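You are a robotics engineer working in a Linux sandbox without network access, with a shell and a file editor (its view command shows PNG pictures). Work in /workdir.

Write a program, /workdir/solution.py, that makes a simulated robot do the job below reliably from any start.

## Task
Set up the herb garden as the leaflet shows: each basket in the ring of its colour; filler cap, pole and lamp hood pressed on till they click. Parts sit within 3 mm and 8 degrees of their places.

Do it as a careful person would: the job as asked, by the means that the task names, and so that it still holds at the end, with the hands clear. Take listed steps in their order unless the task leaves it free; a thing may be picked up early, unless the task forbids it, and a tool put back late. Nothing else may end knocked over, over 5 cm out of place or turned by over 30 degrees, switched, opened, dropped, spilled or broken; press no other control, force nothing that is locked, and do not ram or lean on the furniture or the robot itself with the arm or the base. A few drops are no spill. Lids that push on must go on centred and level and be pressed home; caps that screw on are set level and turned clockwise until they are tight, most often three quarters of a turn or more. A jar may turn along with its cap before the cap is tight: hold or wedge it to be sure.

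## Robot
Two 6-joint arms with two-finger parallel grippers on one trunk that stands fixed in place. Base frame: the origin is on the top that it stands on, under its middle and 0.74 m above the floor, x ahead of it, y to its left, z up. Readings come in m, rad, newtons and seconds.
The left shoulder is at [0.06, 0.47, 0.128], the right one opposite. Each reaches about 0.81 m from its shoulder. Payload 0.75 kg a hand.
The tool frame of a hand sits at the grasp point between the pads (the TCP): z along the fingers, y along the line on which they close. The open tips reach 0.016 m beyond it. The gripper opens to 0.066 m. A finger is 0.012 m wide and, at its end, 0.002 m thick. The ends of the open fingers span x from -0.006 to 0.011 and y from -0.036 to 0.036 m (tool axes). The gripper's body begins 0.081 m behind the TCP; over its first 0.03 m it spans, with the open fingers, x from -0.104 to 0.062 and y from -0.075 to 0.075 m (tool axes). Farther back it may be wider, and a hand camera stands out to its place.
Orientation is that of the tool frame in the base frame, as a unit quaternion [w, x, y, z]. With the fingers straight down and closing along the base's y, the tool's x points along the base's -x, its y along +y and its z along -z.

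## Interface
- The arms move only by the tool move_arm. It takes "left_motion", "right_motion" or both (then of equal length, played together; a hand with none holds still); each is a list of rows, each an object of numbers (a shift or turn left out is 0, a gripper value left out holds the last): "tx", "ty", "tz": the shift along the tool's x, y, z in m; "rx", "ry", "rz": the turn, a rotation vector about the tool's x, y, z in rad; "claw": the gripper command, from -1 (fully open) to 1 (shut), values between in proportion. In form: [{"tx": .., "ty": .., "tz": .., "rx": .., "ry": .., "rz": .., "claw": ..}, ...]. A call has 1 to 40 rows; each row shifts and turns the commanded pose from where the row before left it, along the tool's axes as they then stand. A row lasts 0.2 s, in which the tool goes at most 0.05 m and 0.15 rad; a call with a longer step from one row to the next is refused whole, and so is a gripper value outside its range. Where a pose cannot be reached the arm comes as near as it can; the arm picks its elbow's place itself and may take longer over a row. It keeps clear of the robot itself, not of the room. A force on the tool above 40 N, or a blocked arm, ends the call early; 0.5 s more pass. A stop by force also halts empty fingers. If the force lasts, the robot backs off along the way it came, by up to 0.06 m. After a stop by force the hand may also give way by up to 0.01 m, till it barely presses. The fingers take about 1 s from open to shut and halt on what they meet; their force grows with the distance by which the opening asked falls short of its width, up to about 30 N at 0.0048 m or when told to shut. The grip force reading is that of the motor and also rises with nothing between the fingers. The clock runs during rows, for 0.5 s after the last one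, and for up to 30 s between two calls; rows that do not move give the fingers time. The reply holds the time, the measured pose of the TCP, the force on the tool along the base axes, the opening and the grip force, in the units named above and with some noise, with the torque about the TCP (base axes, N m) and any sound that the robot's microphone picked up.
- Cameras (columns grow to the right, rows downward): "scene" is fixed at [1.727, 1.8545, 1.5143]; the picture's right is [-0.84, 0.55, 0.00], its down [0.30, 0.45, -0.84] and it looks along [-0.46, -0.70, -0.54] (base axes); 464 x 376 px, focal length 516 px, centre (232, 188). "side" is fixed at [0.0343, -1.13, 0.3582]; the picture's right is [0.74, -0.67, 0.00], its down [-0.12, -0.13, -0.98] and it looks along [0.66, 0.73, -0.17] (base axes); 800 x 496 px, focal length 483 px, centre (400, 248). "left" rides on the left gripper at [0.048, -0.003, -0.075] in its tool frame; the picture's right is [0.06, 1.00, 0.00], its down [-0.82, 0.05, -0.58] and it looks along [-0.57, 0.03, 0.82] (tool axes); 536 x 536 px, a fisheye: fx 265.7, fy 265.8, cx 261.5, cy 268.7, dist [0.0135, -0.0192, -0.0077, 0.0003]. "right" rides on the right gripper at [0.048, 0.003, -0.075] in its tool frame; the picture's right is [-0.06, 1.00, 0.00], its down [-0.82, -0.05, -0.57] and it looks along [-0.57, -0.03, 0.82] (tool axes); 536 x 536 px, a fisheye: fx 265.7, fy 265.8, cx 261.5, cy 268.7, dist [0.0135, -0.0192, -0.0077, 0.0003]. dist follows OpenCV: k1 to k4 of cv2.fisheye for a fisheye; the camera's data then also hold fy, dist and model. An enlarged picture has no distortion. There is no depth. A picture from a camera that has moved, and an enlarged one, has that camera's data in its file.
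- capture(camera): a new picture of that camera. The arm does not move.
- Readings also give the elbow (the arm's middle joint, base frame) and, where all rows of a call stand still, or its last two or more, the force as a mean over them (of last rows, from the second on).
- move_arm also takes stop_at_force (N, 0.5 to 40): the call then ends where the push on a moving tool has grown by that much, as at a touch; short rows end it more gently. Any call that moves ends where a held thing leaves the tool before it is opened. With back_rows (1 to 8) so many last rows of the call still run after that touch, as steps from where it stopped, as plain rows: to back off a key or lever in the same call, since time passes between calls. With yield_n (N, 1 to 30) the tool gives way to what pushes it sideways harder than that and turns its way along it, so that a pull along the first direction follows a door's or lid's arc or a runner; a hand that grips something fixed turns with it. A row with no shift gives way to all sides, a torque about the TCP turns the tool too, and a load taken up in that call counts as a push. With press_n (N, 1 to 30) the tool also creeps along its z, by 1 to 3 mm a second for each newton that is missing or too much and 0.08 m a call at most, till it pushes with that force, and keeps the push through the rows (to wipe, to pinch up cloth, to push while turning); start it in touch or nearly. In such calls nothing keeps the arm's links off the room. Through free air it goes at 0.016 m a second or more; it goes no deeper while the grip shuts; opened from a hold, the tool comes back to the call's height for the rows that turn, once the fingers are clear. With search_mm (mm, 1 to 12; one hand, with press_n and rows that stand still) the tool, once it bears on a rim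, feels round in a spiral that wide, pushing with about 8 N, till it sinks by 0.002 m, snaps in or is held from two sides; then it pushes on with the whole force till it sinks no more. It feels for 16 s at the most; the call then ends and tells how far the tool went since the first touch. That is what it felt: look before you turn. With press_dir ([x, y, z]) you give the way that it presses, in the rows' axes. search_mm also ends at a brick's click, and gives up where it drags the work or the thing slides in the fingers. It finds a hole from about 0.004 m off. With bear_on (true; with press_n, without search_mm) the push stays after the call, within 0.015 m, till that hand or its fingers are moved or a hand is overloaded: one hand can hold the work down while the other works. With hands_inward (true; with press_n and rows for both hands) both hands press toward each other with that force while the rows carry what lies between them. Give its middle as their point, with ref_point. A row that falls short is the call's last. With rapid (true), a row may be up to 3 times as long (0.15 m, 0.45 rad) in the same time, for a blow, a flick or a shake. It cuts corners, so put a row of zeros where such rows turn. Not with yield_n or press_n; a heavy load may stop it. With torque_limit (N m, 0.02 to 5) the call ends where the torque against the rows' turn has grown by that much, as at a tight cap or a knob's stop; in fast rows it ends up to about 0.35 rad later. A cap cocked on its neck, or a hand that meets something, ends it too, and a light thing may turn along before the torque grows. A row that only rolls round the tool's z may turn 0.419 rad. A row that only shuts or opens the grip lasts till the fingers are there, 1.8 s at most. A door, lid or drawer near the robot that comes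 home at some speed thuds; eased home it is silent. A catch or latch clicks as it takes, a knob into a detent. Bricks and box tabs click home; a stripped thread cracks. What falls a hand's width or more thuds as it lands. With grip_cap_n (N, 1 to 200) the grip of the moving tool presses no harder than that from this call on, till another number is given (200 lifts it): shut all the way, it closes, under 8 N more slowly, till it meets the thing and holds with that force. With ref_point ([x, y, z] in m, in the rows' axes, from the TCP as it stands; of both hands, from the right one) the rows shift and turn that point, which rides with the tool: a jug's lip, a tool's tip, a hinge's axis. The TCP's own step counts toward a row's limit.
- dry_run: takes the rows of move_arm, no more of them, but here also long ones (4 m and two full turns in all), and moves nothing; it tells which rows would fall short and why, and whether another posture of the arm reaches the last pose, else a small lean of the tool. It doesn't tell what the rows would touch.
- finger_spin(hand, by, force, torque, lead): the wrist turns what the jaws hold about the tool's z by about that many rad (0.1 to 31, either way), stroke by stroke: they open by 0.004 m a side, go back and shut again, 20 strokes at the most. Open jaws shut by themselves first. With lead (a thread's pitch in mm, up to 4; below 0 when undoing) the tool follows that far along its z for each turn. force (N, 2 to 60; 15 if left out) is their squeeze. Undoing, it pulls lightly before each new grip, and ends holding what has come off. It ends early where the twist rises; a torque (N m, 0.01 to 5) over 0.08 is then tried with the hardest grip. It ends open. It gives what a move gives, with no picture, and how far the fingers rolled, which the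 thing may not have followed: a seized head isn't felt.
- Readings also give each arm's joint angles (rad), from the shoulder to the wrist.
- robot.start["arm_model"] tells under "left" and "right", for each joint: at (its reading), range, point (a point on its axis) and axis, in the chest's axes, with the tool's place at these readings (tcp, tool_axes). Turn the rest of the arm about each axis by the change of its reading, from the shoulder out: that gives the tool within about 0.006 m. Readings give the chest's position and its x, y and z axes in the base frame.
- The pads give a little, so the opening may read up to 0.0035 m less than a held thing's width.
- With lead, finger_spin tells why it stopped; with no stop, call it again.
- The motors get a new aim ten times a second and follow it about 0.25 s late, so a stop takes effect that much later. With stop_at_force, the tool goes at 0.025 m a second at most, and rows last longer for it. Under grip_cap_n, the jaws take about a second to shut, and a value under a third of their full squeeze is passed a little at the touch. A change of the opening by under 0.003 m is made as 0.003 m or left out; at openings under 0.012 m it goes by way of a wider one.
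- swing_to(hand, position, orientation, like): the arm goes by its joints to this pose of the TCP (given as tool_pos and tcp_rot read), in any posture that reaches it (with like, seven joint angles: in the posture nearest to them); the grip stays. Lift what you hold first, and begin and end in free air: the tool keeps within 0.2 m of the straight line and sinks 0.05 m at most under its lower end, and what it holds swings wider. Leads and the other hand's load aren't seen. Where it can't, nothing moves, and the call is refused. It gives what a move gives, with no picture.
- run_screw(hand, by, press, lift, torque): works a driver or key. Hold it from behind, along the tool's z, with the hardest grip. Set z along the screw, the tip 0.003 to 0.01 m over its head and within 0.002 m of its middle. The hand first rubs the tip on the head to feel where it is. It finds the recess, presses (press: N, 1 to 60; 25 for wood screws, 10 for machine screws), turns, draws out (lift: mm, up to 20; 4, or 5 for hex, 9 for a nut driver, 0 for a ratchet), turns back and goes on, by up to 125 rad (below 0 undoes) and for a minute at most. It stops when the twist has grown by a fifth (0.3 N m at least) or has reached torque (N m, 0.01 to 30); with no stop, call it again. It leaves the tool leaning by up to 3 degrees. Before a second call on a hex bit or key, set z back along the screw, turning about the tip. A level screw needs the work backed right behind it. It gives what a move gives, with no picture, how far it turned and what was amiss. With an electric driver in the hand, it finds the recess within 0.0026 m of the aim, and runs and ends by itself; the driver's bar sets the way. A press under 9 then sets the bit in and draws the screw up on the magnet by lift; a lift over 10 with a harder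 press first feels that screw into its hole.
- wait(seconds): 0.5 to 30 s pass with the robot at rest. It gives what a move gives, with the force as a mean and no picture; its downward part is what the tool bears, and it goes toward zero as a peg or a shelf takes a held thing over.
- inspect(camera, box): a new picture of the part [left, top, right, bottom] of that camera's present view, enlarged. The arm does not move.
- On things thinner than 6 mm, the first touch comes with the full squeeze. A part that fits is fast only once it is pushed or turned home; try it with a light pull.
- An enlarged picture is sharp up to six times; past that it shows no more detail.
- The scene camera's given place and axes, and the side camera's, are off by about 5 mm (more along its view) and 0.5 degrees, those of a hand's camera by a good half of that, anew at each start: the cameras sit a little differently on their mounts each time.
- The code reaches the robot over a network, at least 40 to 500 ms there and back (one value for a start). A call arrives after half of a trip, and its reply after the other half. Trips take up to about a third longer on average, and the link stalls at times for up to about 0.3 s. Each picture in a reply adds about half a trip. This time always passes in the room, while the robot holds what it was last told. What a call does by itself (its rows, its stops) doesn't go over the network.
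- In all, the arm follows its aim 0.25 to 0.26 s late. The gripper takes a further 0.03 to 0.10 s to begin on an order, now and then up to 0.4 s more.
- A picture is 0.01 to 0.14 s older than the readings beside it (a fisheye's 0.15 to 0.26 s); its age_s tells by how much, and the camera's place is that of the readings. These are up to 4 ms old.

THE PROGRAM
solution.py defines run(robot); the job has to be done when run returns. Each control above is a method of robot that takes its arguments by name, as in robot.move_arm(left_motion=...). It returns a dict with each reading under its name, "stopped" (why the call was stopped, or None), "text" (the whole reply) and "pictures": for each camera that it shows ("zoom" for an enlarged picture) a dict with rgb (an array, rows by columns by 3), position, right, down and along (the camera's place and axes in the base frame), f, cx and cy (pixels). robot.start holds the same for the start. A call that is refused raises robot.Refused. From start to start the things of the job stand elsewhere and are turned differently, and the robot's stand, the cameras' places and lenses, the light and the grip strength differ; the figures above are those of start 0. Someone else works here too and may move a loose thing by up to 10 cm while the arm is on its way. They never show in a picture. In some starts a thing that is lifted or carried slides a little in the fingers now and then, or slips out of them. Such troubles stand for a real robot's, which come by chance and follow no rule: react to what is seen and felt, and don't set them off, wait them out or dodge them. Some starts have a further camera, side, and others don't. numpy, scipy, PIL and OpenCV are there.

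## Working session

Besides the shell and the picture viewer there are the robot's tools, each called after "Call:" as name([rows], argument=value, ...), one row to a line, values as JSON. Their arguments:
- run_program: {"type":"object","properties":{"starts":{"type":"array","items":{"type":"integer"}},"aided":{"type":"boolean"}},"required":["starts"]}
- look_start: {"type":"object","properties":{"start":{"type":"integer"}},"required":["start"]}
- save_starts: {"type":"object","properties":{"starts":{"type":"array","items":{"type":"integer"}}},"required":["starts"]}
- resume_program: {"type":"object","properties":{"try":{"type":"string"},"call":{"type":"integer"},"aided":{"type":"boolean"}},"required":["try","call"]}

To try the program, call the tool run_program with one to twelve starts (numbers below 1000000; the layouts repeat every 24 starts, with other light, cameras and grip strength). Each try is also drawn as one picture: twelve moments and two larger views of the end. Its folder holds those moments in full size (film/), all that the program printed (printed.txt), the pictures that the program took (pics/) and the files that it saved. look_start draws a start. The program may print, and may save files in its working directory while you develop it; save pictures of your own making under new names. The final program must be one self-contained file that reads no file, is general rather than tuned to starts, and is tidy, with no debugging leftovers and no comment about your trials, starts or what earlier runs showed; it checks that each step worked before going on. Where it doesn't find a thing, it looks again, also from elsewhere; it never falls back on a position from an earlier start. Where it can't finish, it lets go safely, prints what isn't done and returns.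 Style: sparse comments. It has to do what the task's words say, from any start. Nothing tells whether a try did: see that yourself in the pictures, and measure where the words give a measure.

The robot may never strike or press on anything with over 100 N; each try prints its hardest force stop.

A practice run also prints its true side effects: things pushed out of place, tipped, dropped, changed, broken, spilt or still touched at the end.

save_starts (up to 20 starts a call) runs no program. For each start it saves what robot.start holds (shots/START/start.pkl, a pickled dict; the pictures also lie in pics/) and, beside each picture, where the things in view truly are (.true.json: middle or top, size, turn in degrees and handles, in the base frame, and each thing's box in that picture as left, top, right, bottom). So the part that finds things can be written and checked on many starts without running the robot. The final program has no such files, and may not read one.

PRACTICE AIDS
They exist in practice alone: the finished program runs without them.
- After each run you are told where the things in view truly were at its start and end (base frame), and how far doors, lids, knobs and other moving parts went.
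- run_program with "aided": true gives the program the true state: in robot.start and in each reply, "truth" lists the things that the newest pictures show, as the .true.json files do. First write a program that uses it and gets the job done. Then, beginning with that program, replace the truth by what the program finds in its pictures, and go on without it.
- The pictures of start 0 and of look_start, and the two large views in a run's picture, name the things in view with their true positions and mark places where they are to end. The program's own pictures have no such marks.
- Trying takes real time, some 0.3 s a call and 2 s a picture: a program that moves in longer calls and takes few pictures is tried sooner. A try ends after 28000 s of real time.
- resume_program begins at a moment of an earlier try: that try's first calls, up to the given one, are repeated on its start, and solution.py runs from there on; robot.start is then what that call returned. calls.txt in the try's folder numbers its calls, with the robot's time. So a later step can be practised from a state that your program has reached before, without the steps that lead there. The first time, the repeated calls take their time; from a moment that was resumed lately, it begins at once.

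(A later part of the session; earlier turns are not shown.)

```bash
cd /workdir && cat src/p6_job.py dev.py rp.py off.py build.py
```

```text
# ---------------------------------------------------------------- the job

LOOKOUTS = {"right": [(0.36, -0.36, 0.20, 20, 5), (0.33, -0.25, 0.17, -15, 30), (0.45, -0.27, 0.16, 75, 25),
                      (0.50, -0.20, 0.19, 25, 14), (0.49, -0.30, 0.19, 5, 12), (0.42, -0.08, 0.20, 60, 30)],
            "left": [(0.40, 0.42, 0.24, -8, 12), (0.38, 0.32, 0.19, 35, 25), (0.50, 0.36, 0.22, 5, 15),
                     (0.43, 0.14, 0.23, -40, 10), (0.40, 0.24, 0.20, -70, 30), (0.48, 0.12, 0.17, -15, 25)]}
PARKED = {"right": (0.36, -0.48, 0.24, 0, 5), "left": (0.36, 0.46, 0.26, 0, 5)}
HALF_TABLE = {"right": (np.array([0.5, -0.25]), (0.2, 0.25)), "left": (np.array([0.5, 0.42]), (0.2, 0.22))}
MIDDLE = np.array([0.5, 0.1]), (0.15, 0.15)
HOVER = 0.045
TRIES = 5


def stance(x, y, z, heading, tilt):
    return shift(x, y, z) @ pointing(*np.radians([heading, tilt]))


class Seat:
    """Where a part belongs on its base. It engages at entry above that place and is let go at drop."""

    def __init__(self, base, local, entry, drop, free=(0,)):
        self.base, self.local, self.entry, self.drop = base, local, entry, drop
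        self.free = np.radians(free)

    @property
    def pose(self):
        return self.base.pose @ self.local


class Job(Scene):
    def view(self, arm, pose):
        self.travel(arm, pose, None if arm.load else OPEN)
        return arm.look()

    def take_stock(self):
        shots = {side: [self.view(self.arms[side], stance(*at)) for at in LOOKOUTS[side]] for side in ("right", "left")}
        marks = []
        for side, name, shape, area, order in (("right", "deck", DECK, HALF_TABLE["right"], (0, 1, 2, 3, 4)),
                                               ("left", "hood", HOOD, HALF_TABLE["left"], (0, 1, 2)),
                                               ("left", "tank", TANK, MIDDLE, (3, 4, 5))):
            self.learn_fingers(shots[side][order[0]])
            thing = None
            for k in order:
                thing = thing or self.landmark(shots[side][k], name, shape, *area)
                if thing and k != order[0]:
                    self.learn(shots[side][k], thing)
            marks.append(thing)
        self.deck, self.hood, self.tank = marks
        self.things = list(marks)
        self.learn(shots["right"][5], self.tank)
        for thing in marks:
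            thing.move(self.survey.mark(thing.mark))
        near = {"right": shots["right"][2:5], "left": shots["left"][:3]}

        def several(name, shape, side, count):
            poses = self.discover(near[side], shape, *HALF_TABLE[side])[:count]
            dbg(name, len(poses))  #D
            found = [Thing(name, shape, T) for T in poses]
            self.things += found
            return found

        self.baskets = {colour: several(colour + " basket", shape, "right", 1)[0] for colour, shape in BASKETS.items()}
        self.cones = several("cone", CONE, "right", 5)
        self.pump = several("pump", PUMP, "left", 1)[0]
        self.domes = several("dome", DOME, "left", 5)
        self.pole = several("pole", POLE, "left", 1)[0]
        self.cap = several("cap", CAP, "left", 1)[0]

    def park(self, arm):
        self.travel(arm, stance(*PARKED[arm.side]), OPEN)

    def track(self, shot, thing, doubt=0.004):
        """Makes sure of a standing thing's place; it may have been moved."""
        if thing.base is None:
            thing.move(levelled(thing.pose, thing.shape.rest))
        if not self.spot(shot, thing, thing.shape.doubt(doubt)):
            raise Setback(f"the {thing.name} is not where it was")

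    def grasp(self, arm, thing, k):
        grip, width = thing.shape.grips[k], thing.shape.widths[k]
        self.travel(arm, raised(thing.pose @ grip, HOVER), opening(width))
        self.track(arm.look(), thing)
        target = levelled(thing.pose) @ grip
        arm.trim(raised(target, HOVER), PINCH, 0.004)
        arm.glide(target, 0.06)
        self.track(arm.look(), thing, 0.002)
        target = levelled(thing.pose) @ grip
        dbg("  at grasp", (untwist(inv(target) @ arm.pose) * 1e3).round(1), (arm.pose - target)[2, 3] * 1e3)  #D
        if abs((arm.pose - target)[2, 3]) > 0.002:
            arm.glide(target, 0.03)
        arm.trim(target, PINCH, 0.001)
        arm.grip(0, grip_cap_n=thing.shape.squeeze)
        dbg("  gap", arm.gap, width)  #D
        if not width - 0.005 < arm.gap < width + 0.004:
            raise Setback(f"the {thing.name} is not between the fingers")
        arm.load = thing
        thing.put(thing.pose, arm)
        thing.local[1, 3] -= apply(thing.local, apply(grip, PINCH))[1]

    def release(self, arm, base=None):
        thing, arm.load = arm.load, None
        thing.put(thing.pose, base)
        arm.grip(opening(max(arm.gap, 0.003)))

    def drag_tank(self, goal):
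        """The left hand slides the tank, taking new hold as often as its reach asks."""
        arm, tank = self.arms["left"], self.tank
        for _ in range(8):
            way = self.tank_way(goal)
            if len(way) < 3:
                return
            reached = []
            for grip, width in zip(TANK.grips, TANK.widths):
                poses = way @ grip
                q = arm.joints(poses)
                fine = (norm(wrist_of("left", poses), axis=1) < REACH - 0.008) & (q > LOWEST + 0.1).all(1) & (q < HIGHEST - 0.1).all(1)
                easy = self.comfort(arm, poses[:1], opening(width), [tank], HOVER)[0]
                n = np.argmin(np.r_[fine, False]) if easy > 0.001 else 0
                reached.append((n, easy - 0.05 * norm(grip[:2, 3])))
            k = max(range(len(reached)), key=reached.__getitem__)
            n = reached[k][0]
            dbg("drag", tank.pose[:2, 3], np.degrees(yaw_of(tank.pose)), "grip", k, TANK.grips[k][:3, 3], reached[k], len(way))  #D
            if n < 2:
                raise Setback("the tank is out of reach")
            self.grasp(arm, tank, k)
            start = inv(way[0]) @ arm.pose
            at = eased(n + 2) * (n - 1)
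            arm.follow(arm.joints(np.array([blend(way[int(f)], way[min(int(f) + 1, n - 1)], f % 1) for f in at]) @ start), free=False)
            self.release(arm)
            tank.move(levelled(tank.pose, 0))
            arm.glide(within_reach("left", raised(arm.pose, HOVER)))
            shot = self.view(arm, self.overlook(arm, tank.pose[:3, 3]))
            self.track(shot, self.deck if self.deck.base else tank, 0.008)
        raise Setback("the tank does not come to its place")

    def tank_way(self, goal):
        start = levelled(self.tank.pose, 0)
        twisted = wrap(yaw_of(goal) - yaw_of(start))
        stops = [np.r_[start[:2, 3], 0], np.r_[goal[:2, 3], twisted]]
        if abs(twisted) > 0.3:
            stops.insert(1, np.r_[goal[:2, 3], 0])
        steps = [np.linspace(a, b, int(norm((b - a) / [0.008, 0.008, 0.06])) + 1, endpoint=False) for a, b in zip(stops, stops[1:])]
        way = np.concatenate(steps + [stops[-1:]])
        if norm((stops[-1] - stops[0]) / [0.012, 0.012, 0.08]) < 1:
            way = way[:1]
        return np.array([flat(x, y, 0, yaw_of(start) + a) for x, y, a in way])

    def overlook(self, arm, point, height=0.21, swing=0.0):
        """A pose from which the hand's camera sees the point well."""
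        heading = np.arctan2(*(point - SHOULDER[arm.side])[1::-1]) + swing
        return within_reach(arm.side, flat(*point[:2], height, heading) @ shift(-0.06, 0, 0) @ pointing(0, 0.25))

    def plan(self, arm, thing, seat):
        """The grip, and the part's turn on its seat, that leave the most room."""
        shape = thing.shape
        picks = levelled(thing.pose) @ shape.grips
        first = np.full(len(picks), -1.0)
        for width in set(shape.widths):
            first[shape.widths == width] = self.comfort(arm, picks[shape.widths == width], opening(width), [thing], HOVER)
        families = np.round(lean_of(shape.grips), 3) if not shape.turns else np.arange(len(picks))
        options = []
        self.things.remove(thing)
        for family in set(families):
            k = np.argmax(np.where(families == family, first, -2))
            if first[k] > -0.002:
                places = raised(seat.pose, seat.drop) @ turn(2, seat.free) @ shape.grips[k]
                second = self.comfort(arm, places, opening(shape.widths[k]), [seat.base], seat.entry + 0.01)
                options.append((min(first[k], second.max()) + 0.1 * (first[k] + second.max()), k, seat.free[second.argmax()], first[k], second.max()))
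        self.things.append(thing)
        return max(options, default=(-1, 0, 0))

    def feel(self, shot, arm):
        """Checks how the load lies in the fingers."""
        cov = carried(spread(0.002, 0.0007, 0.002, 0.015, 0.05, 0.015), shift(-PINCH) @ arm.load.local)
        return self.spot(shot, arm.load, cov)

    def place(self, arm, seat, yaw):
        thing = arm.load

        def over(height):
            return raised(levelled(seat.pose), height) @ turn(2, yaw) @ inv(thing.local)

        self.travel(arm, over(seat.entry + 0.03))
        for height in (seat.entry + 0.005, seat.drop):
            shot = arm.look()
            self.track(shot, seat.base, 0.005 if height > seat.drop else 0.002)
            self.feel(shot, arm)
            if height > seat.drop:
                arm.glide(over(height), 0.06)
            else:
                arm.trim(over(seat.entry + 0.005), thing.local[:3, 3])
                arm.sink(arm.pose[2, 3] + seat.pose[2, 3] + seat.drop - thing.pose[2, 3])
        dbg("  at place", (untwist(inv(seat.pose @ turn(2, yaw)) @ thing.pose) * 1e3).round(1))  #D
        self.release(arm, seat.base)
        arm.glide(within_reach(arm.side, raised(arm.pose, HOVER)), 0.08)
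        shot = arm.look()
        self.track(shot, seat.base, 0.002)
        thing.put(seat.pose @ turn(2, yaw), None)
        self.spot(shot, thing, thing.shape.doubt(0.002, 0.002, 0.05))
        thing.put(thing.pose, seat.base)

    def install(self, arm, thing, seat):
        option = self.plan(arm, thing, seat)
        score, k, yaw = option[:3]
        dbg("install", thing.name, option, "tilt", np.degrees(PI - lean_of(thing.shape.grips[k])))  #D
        if score < 0:
            raise Setback(f"no way to take the {thing.name}")
        self.grasp(arm, thing, k)
        arm.glide(within_reach(arm.side, raised(arm.pose, HOVER)), 0.08)
        self.feel(arm.look(), arm)
        self.place(arm, seat, yaw)

    def work(self):
        left, right = self.arms["left"], self.arms["right"]
        self.take_stock()
        tank, deck = self.tank, self.deck
        self.drag_tank(flat(0.46, 0.1, 0))
        self.install(left, self.pump, Seat(tank, shift(0, 0, 0.003), 0.009, 0.001, (0, 180)))
        self.drag_tank(flat(0.45, 0.015, 0))
        self.park(left)
        tank.mark = self.survey.add_mark(levelled(tank.pose, 0), 0.015, 0.05)
        for height, swing in ((0.23, 0), (0.2, 0.5), (0.19, -0.4)):
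            self.learn(self.view(right, self.overlook(right, tank.pose[:3, 3], height, swing)), tank)
        self.install(right, deck, Seat(tank, shift(0, 0, 0.079), 0.012, 0.001))


def opening(width):
    return min(OPEN, max(width + 0.015, 0.024))


def run(robot):
    Job(robot).work()


# ---------------------------------------------------------------- development harness
import pickle as _pickle, os as _os, time as _time, traceback as _tb, json as _json
np.set_printoptions(linewidth=200, suppress=True, precision=4)


_out = []
LOG = None
_print = print


def dbg(*a):
    _out.append("%4d " % (len(LOG.log) - 1 if LOG else 0) + " ".join(str(x.round(4)) if isinstance(x, np.ndarray) else "%.3g" % x if isinstance(x, float) else str(x) for x in a))
    if ECHO:
        _print(_out[-1])


ECHO = False
KEPT = None


def keep(shot, fit, thing):
    if KEPT is not None:
        KEPT.append((len(LOG.log) - 1 if LOG else 0, copy.copy(shot), fit, getattr(thing, "shape", thing), getattr(thing, "name", "")))


def _strip(r):
    r = dict(r)
    if r.get("pictures"):
        r["pictures"] = {k: {a: (cv2.imencode(".png", b)[1] if a == "rgb" and b.ndim == 3 else b) for a, b in p.items()}
                         for k, p in r["pictures"].items() if k in ("left", "right", "zoom")}
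    r.pop("arm_model", None)
    return r


def _dress(r):
    r = dict(r)
    if r.get("pictures"):
        r["pictures"] = {k: {a: (cv2.imdecode(b, 1) if a == "rgb" else b) for a, b in p.items()} for k, p in r["pictures"].items()}
    return r


class EndOfLog(BaseException):
    pass


class Logged:
    """Logs every call; replays an older log first."""
        pass

    def __init__(self, robot, old=None, upto=None):
        self.live, self.old = robot, (old or [])[:None if upto is None else upto + 1]
        if robot is not None:
            self.Refused = robot.Refused
        self.log = [self.old[0] if old else ("start", {}, _strip(robot.start))]
        self.start = _dress(self.log[0][2])
        self.last = self.start

    def __getattr__(self, name):
        def call(**kw):
            n = len(self.log)
            if n < len(self.old):
                entry = self.old[n]
                if entry[0] != name:
                    print("REPLAY DIVERGED at", n, entry[0], name)
                    raise EndOfLog()
            elif self.live is None:
                raise EndOfLog()
            else:
                try:
                    entry = (name, kw, _strip(getattr(self.live, name)(**kw)))
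                except self.Refused as e:
                    entry = (name, kw, str(e))
            self.log.append(entry)
            if isinstance(entry[2], str):
                dbg("REFUSED", name, entry[2])
                raise self.Refused(entry[2])
            r = entry[2]
            extra = [l for l in r["text"].split("\n") if l.strip() and not l.startswith(("left_", "right_", "clock", "chest", "truth", "left joints allow", "right joints allow"))]
            if name not in ("capture", "inspect") and (extra or r.get("stopped")):
                dbg(name, r.get("stopped"), " | ".join(extra)[:400])
            if "clock" in r:
                self.last = r
            return _dress(r)
        return call


_main = globals().get("run")


def run(robot):
    global LOG
    LOG = Logged(robot, *((_pickle.load(open(RESUME[0], "rb")), RESUME[1]) if RESUME else ()))
    t0 = _time.process_time()
    try:
        _main(LOG)
    except Exception:
        print(_tb.format_exc()[-600:])
        dbg(_tb.format_exc())
    finally:
        print("cpu", round(_time.process_time() - t0), "calls", len(LOG.log))
        open("dbg.txt", "w").write("\n".join(_out) + "\n")
        _pickle.dump(LOG.log, open("log.pkl", "wb"))


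RESUME = None
"""python3 rp.py RUN [calls or name filter] : replays a run with its own (or -lib: the current) code and draws fits"""
import sys,os,types,pickle,glob
sys.path.insert(0,'/workdir')
import off
from off import np
def replay(run,current=False,upto=None,echo=False,patch=None):
    d=f'/workdir/runs/{run}';n=run.split('_')[0]
    src='/workdir/lib.py' if current else (d+'/solution.py' if os.path.exists(d+'/solution.py') else f'/workdir/old/{n}.py')
    m=types.ModuleType('m');exec(compile(open(src).read(),src,'exec'),m.__dict__)
    m.KEPT=[];m.ECHO=echo;m.LOG=m.Logged(None,pickle.load(open(d+'/log.pkl','rb')),upto)
    if patch: patch(m)
    job=m.Job(m.LOG)
    try: job.work()
    except m.EndOfLog: pass
    except Exception as e: print('ended:',repr(e))
    return m,job
if __name__=='__main__':
    a=sys.argv[2:];cur='-lib' in a;a=[x for x in a if x!='-lib']
    calls=[int(x) for x in a if x.isdigit()];names=[x for x in a if not x.isdigit()]
    m,job=replay(sys.argv[1],cur,max(calls) if calls else None)
    K=[k for k in m.KEPT if (not calls or k[0] in calls) and (not names or any(x in k[4] for x in names))]
    off.kept(K,4 if len(K)<=12 else 6,440 if len(K)<=12 else 300,gamma=.75)
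from lib import *
import pickle,json,glob
from PIL import Image
np.set_printoptions(linewidth=200,suppress=True)
def show(ims,cols,out='/tmp/m.png'):
    h=max(i.shape[0] for i in ims);w=max(i.shape[1] for i in ims);rows=-(-len(ims)//cols)
    m=np.zeros((rows*h,cols*w,3),np.uint8)
    for k,i in enumerate(ims): m[k//cols*h:k//cols*h+i.shape[0],k%cols*w:k%cols*w+i.shape[1]]=i
    cv2.imwrite(out,m[...,::-1])
def load(run): return pickle.load(open(f'/workdir/runs/{run}/log.pkl','rb'))
def rpose(r,h):
    q=r[h+'_tcp_rot'];T=shift(r[h+'_tool_pos']);T[:3,:3]=Rotation.from_quat([*q[1:],q[0]]).as_matrix();return T
def mounts(s):
    st=pickle.load(open(f'/workdir/shots/{s%24}/start.pkl','rb'))
    return {h:inv(rpose(st,h))@Shot(st['pictures'][h]).read for h in SIDE}
def mkshot(pic,h,sv,gap=.066):
    s=Shot(pic);s.side=h;s.q=backward(h,s.read@inv(sv.mounts[h]));s.gap=gap
    s.blockers=[apply(inv(sv.mount(h)),f) for f in finger_solids(gap)];return s
def pic(path):
    c=json.load(open(path+'.json'));c={k:np.array(v) if isinstance(v,list) else v for k,v in c.items()};c['rgb']=np.array(Image.open(path+'.png').convert('RGB'));return c
def draw(sh,T,e,scale=1,im=None,col=(255,0,255),all=False,gamma=1):
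    if im is None: im=cv2.resize((255*(np.clip(sh.rgb,0,255)/255)**gamma).astype(np.uint8),None,fx=scale,fy=scale,interpolation=cv2.INTER_CUBIC)
    if callable(e): e=e(inv(T)[:3,3])
    P=apply(T,e[:,0] if e.ndim==3 else e)
    if not all: P=P[sh.shows(P)]
    for u in sh.pixels(P)*scale:
        if abs(u).max()<5000: cv2.circle(im,(int(u[0]*16-8),int(u[1]*16-8)),14,col,-1,cv2.LINE_AA,4)
    return im
def rect(sh,T,w,h,res,step=.01,gamma=1):
    "plane z=0 of T (camera frame)"
    A,B=np.meshgrid(np.arange(-w/2,w/2,res)+res/2,np.arange(h/2,-h/2,-res)-res/2)
    im=(255*(np.clip(sh.sample(sh.pixels(apply(T,np.stack([A,B,0*A],-1)))),0,255)/255)**gamma).astype(np.uint8)
    H,W=im.shape[:2]
    for k in range(-40,41):
        if not step: break
        x=int(round(W/2+k*step/res));y=int(round(H/2+k*step/res));col=(255,0,0) if k%5==0 else (0,255,255)
        if 0<=x<W: im[::6,x]=col
        if 0<=y<H: im[y,::6]=col
    return im
def logshots(run,sv=None):
    L=pickle.load(open(f'/workdir/runs/{run}/log.pkl','rb'))
    def dress(p): return {a:(cv2.imdecode(b,1) if a=='rgb' else b) for a,b in p.items()}
    st=dict(L[0][2]);st['pictures']={k:dress(p) for k,p in st['pictures'].items()}
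    if sv is None: sv=Survey({h:mount_of(st,h) for h in SIDE})
    class R: start=st
    arms={h:Arm(R,h,sv) for h in SIDE};out=[]
    for n,(name,kw,r) in enumerate(L):
        if isinstance(r,str): continue
        if 'clock' in r:
            for a in arms.values(): a.hear(r)
        if name in('capture','inspect'):
            h=kw['camera'];s=Shot(dress(r['pictures'][h if name=='capture' else 'zoom']));a=arms[h]
            s.side,s.q,s.gap,s.n,s.truth=h,a.q,a.gap,n,r.get('truth');s.other=arms['left' if h=='right' else 'right'].q
            out.append(s)
    return sv,out
def fing(s,sv): return s.behind([apply(inv(sv.mount(s.side)),f) for f in finger_solids(s.gap)])
def crop(sh,T,model,size=536,pad=20,span=3,gamma=1):
    "enlarged view of a fit: green ok, red off by >1px, blue no edge; picture turned upright"
    e=model(inv(T)[:3,3]);e=e[sh.shows(apply(T,e[:,0]))]
    if len(e)==0: return np.zeros((size,size,3),np.uint8)
    uv=sh.pixels(apply(T,e[:,0]));f,n,ok=sh.measure(T,e,span);r=((f-uv)*n).sum(1)
    c=(uv.min(0)+uv.max(0))/2;w=(uv.max(0)-uv.min(0)).max()+2*pad;k=size/w
    M=np.array([[-k,0,size/2+k*(c[0]-.5)-.5],[0,-k,size/2+k*(c[1]-.5)-.5]])
    im=cv2.warpAffine((255*(np.clip(sh.rgb,0,255)/255)**gamma).astype(np.uint8),M,(size,size),flags=cv2.INTER_CUBIC)
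    for u,o,x in zip(uv,ok,r):
        p=size/2-k*(u-c)-.5;cv2.circle(im,(int(p[0]*16),int(p[1]*16)),22,(0,0,255) if not o else (0,255,0) if abs(x)<1 else (255,0,0),-1,cv2.LINE_AA,4)
    return im
def kept(items,cols=4,size=480,**kw):
    ims=[]
    for n,s,f,shape,name in items:
        e=shape.edges(inv(f.T)[:3,3]);e=e[s.unblocked(apply(f.T,e[:,0]))]
        im=crop(s,f.T,lambda eye:e,size,**kw);cv2.putText(im,'%d %s %.2f/%.2f'%(n,name,f.support,f.share),(4,16),0,.55,(255,255,0),2);ims.append(im)
    show(ims,cols)
import glob,sys,re
src=''.join(open(f).read() for f in sorted(glob.glob('/workdir/src/p*.py')))
clean=''.join(l for l in src.splitlines(True) if not l.rstrip().endswith('#D'))
open('/workdir/lib.py','w').write(src+open('/workdir/dev.py').read())
if sys.argv[1:]==['final']: open('/workdir/solution.py','w').write(clean)
elif sys.argv[1:]: open('/workdir/solution.py','w').write(src+''.join(open(f).read() if f.endswith('.py') else '\n'+f+'\n' for f in sys.argv[1:]))
```

```bash
cd /workdir && ls runs | tr '\n' ' ' && ls pics | head -30 && ls runs/011_start0 && ls runs/011_start0/film && sed -n 1,200p runs/011_start11/dbg.txt | cut -c1-170 | tail -120
```

```text
003_start0 004_start0 005_start0 006_start0 007_start0 008_start0 008_start1 009_start0 010_start0 010_start2 010_start3 010_start4 010_start5 010_start6 010_start7 010_start8 011_start0 011_start11 011_start5 calls.txt
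dbg.txt
film
film.png
log.pkl
pics
printed.txt
solution.py
00_0s.png
01_11s.png
02_22s.png
03_36s.png
04_50s.png
05_61s.png
06_91s.png
07_110s.png
08_129s.png
09_146s.png
10_165s.png
11_179s.png
  38   found 0.777 [0.5401 0.3164 0.0016] -28.5
  38 dome 5
  38   found 0.759 [0.5375 0.5374 0.0041] 87
  38 pole 1
  38   found 0.906 [ 0.6267  0.55   -0.0033] 44
  38 cap 1
  38 drag [0.4849 0.0827] 171 grip 49 [ 0.1335 -0.0008  0.0705] (np.int64(47), np.float64(-0.0035198209773379023)) 55
  38   travel [0.3533 0.1053 0.1155] 0.00515 (0, 0)
  41   spot tank 0.87 0.29 [-0.3  1.  -0.3  0.6  1.  -7. ]
  41    trim [ 1.2454  2.0033 -0.2973]
  44   spot tank 0.667 0.281 [ 0.6 -0.6 -0.1  0.2  1.   5.5]
  44   at grasp [-1.4  0.1  2.1 -1.1 -4.6  4.7] -1.71
  44    trim [-0.2322 -1.9081  0.1286]
  45    trim [ 0.1116 -0.7269 -0.1891]
  46   gap 0.0028 0.003
  50   travel [0.4163 0.1422 0.21  ] -0.00109 (0, 0)
  53   spot tank 0.869 0.823 [ -0.  -17.9   0.1  -1.5   2.5 148.7]
  53 drag [0.4687 0.0856] 36.2 grip 1 [-0.     0.076  0.074] (np.int64(15), np.float64(0.008041886510551667)) 15
  53   travel [0.4239 0.1471 0.119 ] -0.003 (0, 0)
  56   spot tank 0.835 0.541 [ 0.7  0.6 -0.1  0.4  0.   3.8]
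  56    trim [-1.0478  0.1757  0.0911]
  59   spot tank 0.698 0.429 [ 0.4 -0.1  0.3 -0.1  0.5 -0.9]
  59   at grasp [ 0.4 -1.1  2.5  6.7  2.9 -2.7] -2.49
  60    trim [-0.4515 -0.0778 -0.1424]
  61   gap 0.0327 0.033
  64   travel [0.4164 0.1408 0.21  ] -0.00352 (0, 0)
  67   spot tank 0.901 0.92 [ 8.   0.7  0.2  0.4  0.5 93.1]
  67 drag [0.4685 0.1009] 5.9 grip 18 [-0.047  0.061  0.07 ] (np.int64(4), np.float64(0.007694807667401403)) 4
  67   travel [0.4155 0.1567 0.1153] -0.005 (0, 0)
  70   spot tank 0.934 0.595 [ 0.9  0.4 -0.   0.3 -6.6  1.6]
  70    trim [ 1.5576 -1.7591  0.1089]
  73   spot tank 0.931 0.367 [-0.4 -0.   0.3 -1.5 -7.1  0. ]
  73   at grasp [-0.3 -0.8  0.8  5.   0.6 -1.9] -0.774
  73    trim [-0.396   0.8089 -0.057 ]
  74   gap 0.0028 0.003
  77   travel [0.4183 0.1418 0.21  ] -0.005 (0, 0)
  80   spot tank 0.927 0.932 [ 1.4  0.8  0.2 -1.3  1.7 22.6]
  80 install pump (np.float64(0.009650611770640697), np.int64(1), np.float64(0.0), np.float64(0.009901257462625854), np.float64(0.00787316911307101)) tilt 15
  80   travel [0.5075 0.4823 0.0764] 0 (0, 0)
  83   spot pump 0.951 1 [-2.5  1.4 -1.8 -0.3 -0.  -0.7]
  83    trim [-2.7393  0.6137 -0.0026]
  86   spot pump 0.925 1 [ 0.2  0.1 -1.2  1.1 -0.2  0. ]
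  86   at grasp [-0.8 -0.7  2.4  0.3 -2.  -3. ] -2.5
  87    trim [-1.5055  0.397   0.1778]
  88    trim [-0.4105  0.0931 -0.0549]
  89   gap 0.0311 0.032
  92   spot pump 0.966 0.716 [ 0.2 -0.2  0.4 -0.1 23.9 -0.3]
  92   travel [0.4581 0.102  0.076 ] 0.00218 (0, 0.09)
  96   spot tank 0.986 0.343 [-0.5  1.3 -0.6 10.2  0.5 -0.7]
  96   spot pump 0.966 0.716 [  0.3  -0.1  -0.6   1.9 -23.6   4.1]
  99   spot tank 0.938 0.246 [ 0.5 -0.7 -0.6  5.4  1.7  3.1]
  99   spot pump 0.638 0.716 [ 3.1 -0.  -0.  -0.3  0.5  0.4]
  99    trim [-1.5184 -1.4447  0.0679]
 100    trim [-0.0372  0.3395  0.0392]
 101   at place [  2.4   0.9   2.  -14.1   6.1   1. ]
 105   spot tank 1 0.414 [-0.1  0.6 -0.5  8.8  1.  -1.2]
 105   spot pump 0.566 1 [  1.7   0.5   3.4 -17.4  20.3   2.9]
 105 drag [0.4637 0.1033] 2.08 grip 18 [-0.047  0.061  0.07 ] (np.int64(13), np.float64(0.007737935530117994)) 13
 105   travel [0.4146 0.1619 0.1151] 0.000644 (0.04, 0)
 109   spot tank 0.924 0.592 [ 1.2 -0.4 -0.2  1.  -6.2  0.4]
 109    trim [ 4.0978 -0.0696  0.1081]
 110    trim [-0.636   1.8926  0.1114]
 113   spot tank 0.932 0.374 [-1.   0.2  0.6  1.1 -6.3 -0.9]
 113   at grasp [ 0.1  0.5  1.4  3.5  1.3 -0.5] -1.38
 113    trim [ 0.1283 -0.4644 -0.0145]
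 114   gap 0.0028 0.003
 117   travel [0.4178 0.069  0.21  ] 0.0056 (0, 0)
 120   spot tank 0.898 0.935 [ 0.5 -0.8 -0.6 -2.8  1.7  8.7]
 120 drag [0.4582 0.0235] 1.98 grip 18 [-0.047  0.061  0.07 ] (np.int64(3), np.float64(0.007667749025908752)) 3
 120   travel [0.4093 0.083  0.1143] 0.00478 (0, 0)
 123   spot tank 0.935 0.605 [ 0.5  0.6 -0.  -0.3 -5.8  4.1]
 123    trim [ 2.5075 -1.3835 -0.0095]
 126   spot tank 0.903 0.365 [-0.7  0.2  0.2 -1.7 -5.7 -1.7]
 126   at grasp [-1.3  0.1  0.5  2.5  3.5 -4.7] -0.458
 126    trim [-1.2607 -0.0991 -0.1424]
 127    trim [ 2.4142 -0.2474  0.1334]
 128    trim [-0.3126  0.9646 -0.0223]
 129    trim [-0.182  -0.5225  0.0157]
 130   gap 0.0028 0.003
 133   travel [0.4181 0.0676 0.21  ] 0.00584 (0, 0)
 136   spot tank 0.917 0.935 [ 0.2 -0.2 -0.5 -2.2  2.4  4.3]
 136   travel [0.36 0.46 0.26] -0.005 (0, 0)
 137   travel [ 0.4135 -0.0326  0.23  ] -0.005 (0, 0)
 140   learn tank 0.955 0.939 0.546
 140   travel [ 0.4396 -0.044   0.2   ] -0.005 (0, 0)
 143   learn tank 0.94 0.831 0.1
 143   travel [ 0.4049 -0.0058  0.19  ] -0.005 (0, 0)
 146   learn tank 0.957 0.813 0.464
 146 install deck (np.float64(0.01096846782483367), np.int64(20), np.float64(0.0), np.float64(0.009127406992937662), np.float64(0.00928320132602241)) tilt 40
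 146   travel [ 0.4004 -0.2181  0.0806] -0.005 (0, 0)
 149   spot deck 1 0.709 [ 0.   0.1  0.3 -5.4  0.8  0.5]
 149    trim [1.7016 0.5519 0.0172]
 152   spot deck 0.969 0.677 [-0.  -0.1  0.2 -3.9  1.6  0.8]
 152   at grasp [ 0.3  1.  -0.4 -4.2 -1.4 -2.3] 0.144
 152    trim [-0.4864  0.9932 -0.1337]
 153    trim [0.8714 0.109  0.1604]
 154   gap 0.0074 0.006
 157   spot deck 0.945 0.706 [ 0.1 -0.3  0.1 -1.2  0.9 -3.5]
 157   travel [0.4574 0.0411 0.1393] -0.005 (0.09, 0.04)
 162   spot tank 0 0 [-10.    0.9   2.4  -6.8  18.  -48.2]
 162 Traceback (most recent call last):
  File "solution.py", line 1326, in run
    _main(LOG)
    ~~~~~^^^^^
  File "solution.py", line 1228, in run
    Job(robot).work()
    ~~~~~~~~~~~~~~~^^
  File "solution.py", line 1220, in work
    self.install(right, deck, Seat(tank, shift(0, 0, 0.079), 0.012, 0.001))
    ~~~~~~~~~~~~^^^^^^^^^^^^^^^^^^^^^^^^^^^^^^^^^^^^^^^^^^^^^^^^^^^^^^^^^^^
  File "solution.py", line 1207, in install
    self.place(arm, seat, yaw)
    ~~~~~~~~~~^^^^^^^^^^^^^^^^
  File "solution.py", line 1182, in place
    self.track(shot, seat.base, 0.005 if height > seat.drop else 0.002)
    ~~~~~~~~~~^^^^^^^^^^^^^^^^^^^^^^^^^^^^^^^^^^^^^^^^^^^^^^^^^^^^^^^^^
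  File "solution.py", line 1073, in track
    raise Setback(f"the {thing.name} is not where it was")
<run_path>.Setback: the tank is not where it was
```

View /workdir/start0/pics/000_scene.png

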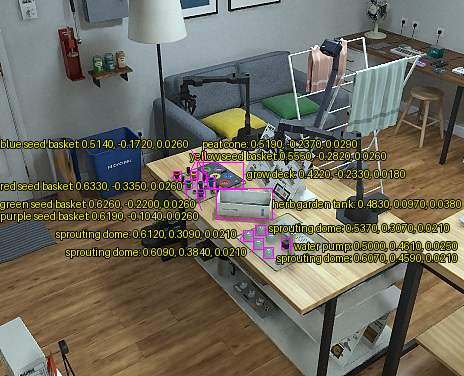

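```bash
cd /workdir && ls -la pics runs/003_start0/pics runs/004_start0/pics | head -60; cat runs/011_start0/printed.txt | tail -50 | cut -c1-300
```

```text
pics:
total 8
drwxr-xr-x 2 agent agent 4096 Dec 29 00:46 .
drwxr-xr-x 9 agent agent 4096 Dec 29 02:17 ..

runs/003_start0/pics:
total 4200
drwxr-xr-x 2 agent agent   4096 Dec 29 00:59 .
drwxr-xr-x 4 agent agent   4096 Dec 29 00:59 ..
-rw-r--r-- 1 agent agent    273 Jan  1  1970 000_left.json
-rw-r--r-- 1 agent agent 381469 Jan  1  1970 000_left.png
-rw-r--r-- 1 agent agent    273 Jan  1  1970 000_right.json
-rw-r--r-- 1 agent agent 358884 Jan  1  1970 000_right.png
-rw-r--r-- 1 agent agent    197 Jan  1  1970 000_scene.json
-rw-r--r-- 1 agent agent 336380 Jan  1  1970 000_scene.png
-rw-r--r-- 1 agent agent    195 Jan  1  1970 000_side.json
-rw-r--r-- 1 agent agent 606172 Jan  1  1970 000_side.png
-rw-r--r-- 1 agent agent    274 Jan  1  1970 002_left.json
-rw-r--r-- 1 agent agent 366060 Jan  1  1970 002_left.png
-rw-r--r-- 1 agent agent    196 Jan  1  1970 003_zoom.json
-rw-r--r-- 1 agent agent 342707 Jan  1  1970 003_zoom.png
-rw-r--r-- 1 agent agent    274 Jan  1  1970 005_left.json
-rw-r--r-- 1 agent agent 371021 Jan  1  1970 005_left.png
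-rw-r--r-- 1 agent agent    274 Jan  1  1970 007_left.json
-rw-r--r-- 1 agent agent 363897 Jan  1  1970 007_left.png
-rw-r--r-- 1 agent agent    197 Jan  1  1970 008_zoom.json
-rw-r--r-- 1 agent agent 379438 Jan  1  1970 008_zoom.png
-rw-r--r-- 1 agent agent    278 Jan  1  1970 012_right.json
-rw-r--r-- 1 agent agent 370764 Jan  1  1970 012_right.png
-rw-r--r-- 1 agent agent    201 Jan  1  1970 013_zoom.json
-rw-r--r-- 1 agent agent 350880 Jan  1  1970 013_zoom.png

runs/004_start0/pics:
total 2468
drwxr-xr-x 2 agent agent   4096 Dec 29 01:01 .
drwxr-xr-x 4 agent agent   4096 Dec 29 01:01 ..
-rw-r--r-- 1 agent agent    273 Jan  1  1970 000_left.json
-rw-r--r-- 1 agent agent 381469 Jan  1  1970 000_left.png
-rw-r--r-- 1 agent agent    273 Jan  1  1970 000_right.json
-rw-r--r-- 1 agent agent 358884 Jan  1  1970 000_right.png
-rw-r--r-- 1 agent agent    197 Jan  1  1970 000_scene.json
-rw-r--r-- 1 agent agent 336380 Jan  1  1970 000_scene.png
-rw-r--r-- 1 agent agent    195 Jan  1  1970 000_side.json
-rw-r--r-- 1 agent agent 606172 Jan  1  1970 000_side.png
-rw-r--r-- 1 agent agent    278 Jan  1  1970 002_left.json
-rw-r--r-- 1 agent agent 387287 Jan  1  1970 002_left.png
-rw-r--r-- 1 agent agent    203 Jan  1  1970 003_zoom.json
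-rw-r--r-- 1 agent agent 413341 Jan  1  1970 003_zoom.png
 self.pump, Seat(tank, shift(0, 0, 0.003), 0.009, 0.001, (0, 180)))
    ~~~~~~~~~~~~^^^^^^^^^^^^^^^^^^^^^^^^^^^^^^^^^^^^^^^^^^^^^^^^^^^^^^^^^^^^^^^^^^^^^^^^^
  File "solution.py", line 1207, in install
    self.place(arm, seat, yaw)
    ~~~~~~~~~~^^^^^^^^^^^^^^^^
  File "solution.py", line 1182, in place
    self.track(shot, seat.base, 0.005 if height > seat.drop else 0.002)
    ~~~~~~~~~~^^^^^^^^^^^^^^^^^^^^^^^^^^^^^^^^^^^^^^^^^^^^^^^^^^^^^^^^^
  File "solution.py", line 1073, in track
    raise Setback(f"the {thing.name} is not where it was")
<run_path>.Setback: the tank is not where it was

cpu 29 calls 92
```

```bash
cd /workdir && ls runs/004_start0/pics | grep png | tr '\n' ' '; python3 mont.py 2 800 runs/004_start0/pics/*zoom.png 2>&1 | tail -1; cat mont.py
```

```text
000_left.png 000_right.png 000_scene.png 000_side.png 002_left.png 003_zoom.png import sys
from PIL import Image, ImageDraw
def mont(files,out='/tmp/m.png',cols=2,size=None,label=True):
    ims=[Image.open(f).convert('RGB') for f in files]
    if size: ims=[i.resize((size,int(i.height*size/i.width)),Image.LANCZOS) for i in ims]
    w=max(i.width for i in ims);h=max(i.height for i in ims)
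    rows=(len(ims)+cols-1)//cols
    m=Image.new('RGB',(w*cols,h*rows))
    for k,i in enumerate(ims):
        if label: ImageDraw.Draw(i).text((2,2),files[k].split('/')[-1],fill=(255,255,0))
        m.paste(i,((k%cols)*w,(k//cols)*h))
    m.save(out)
if __name__=='__main__':
    mont(sys.argv[3:],cols=int(sys.argv[1]),size=int(sys.argv[2]) or None)
```

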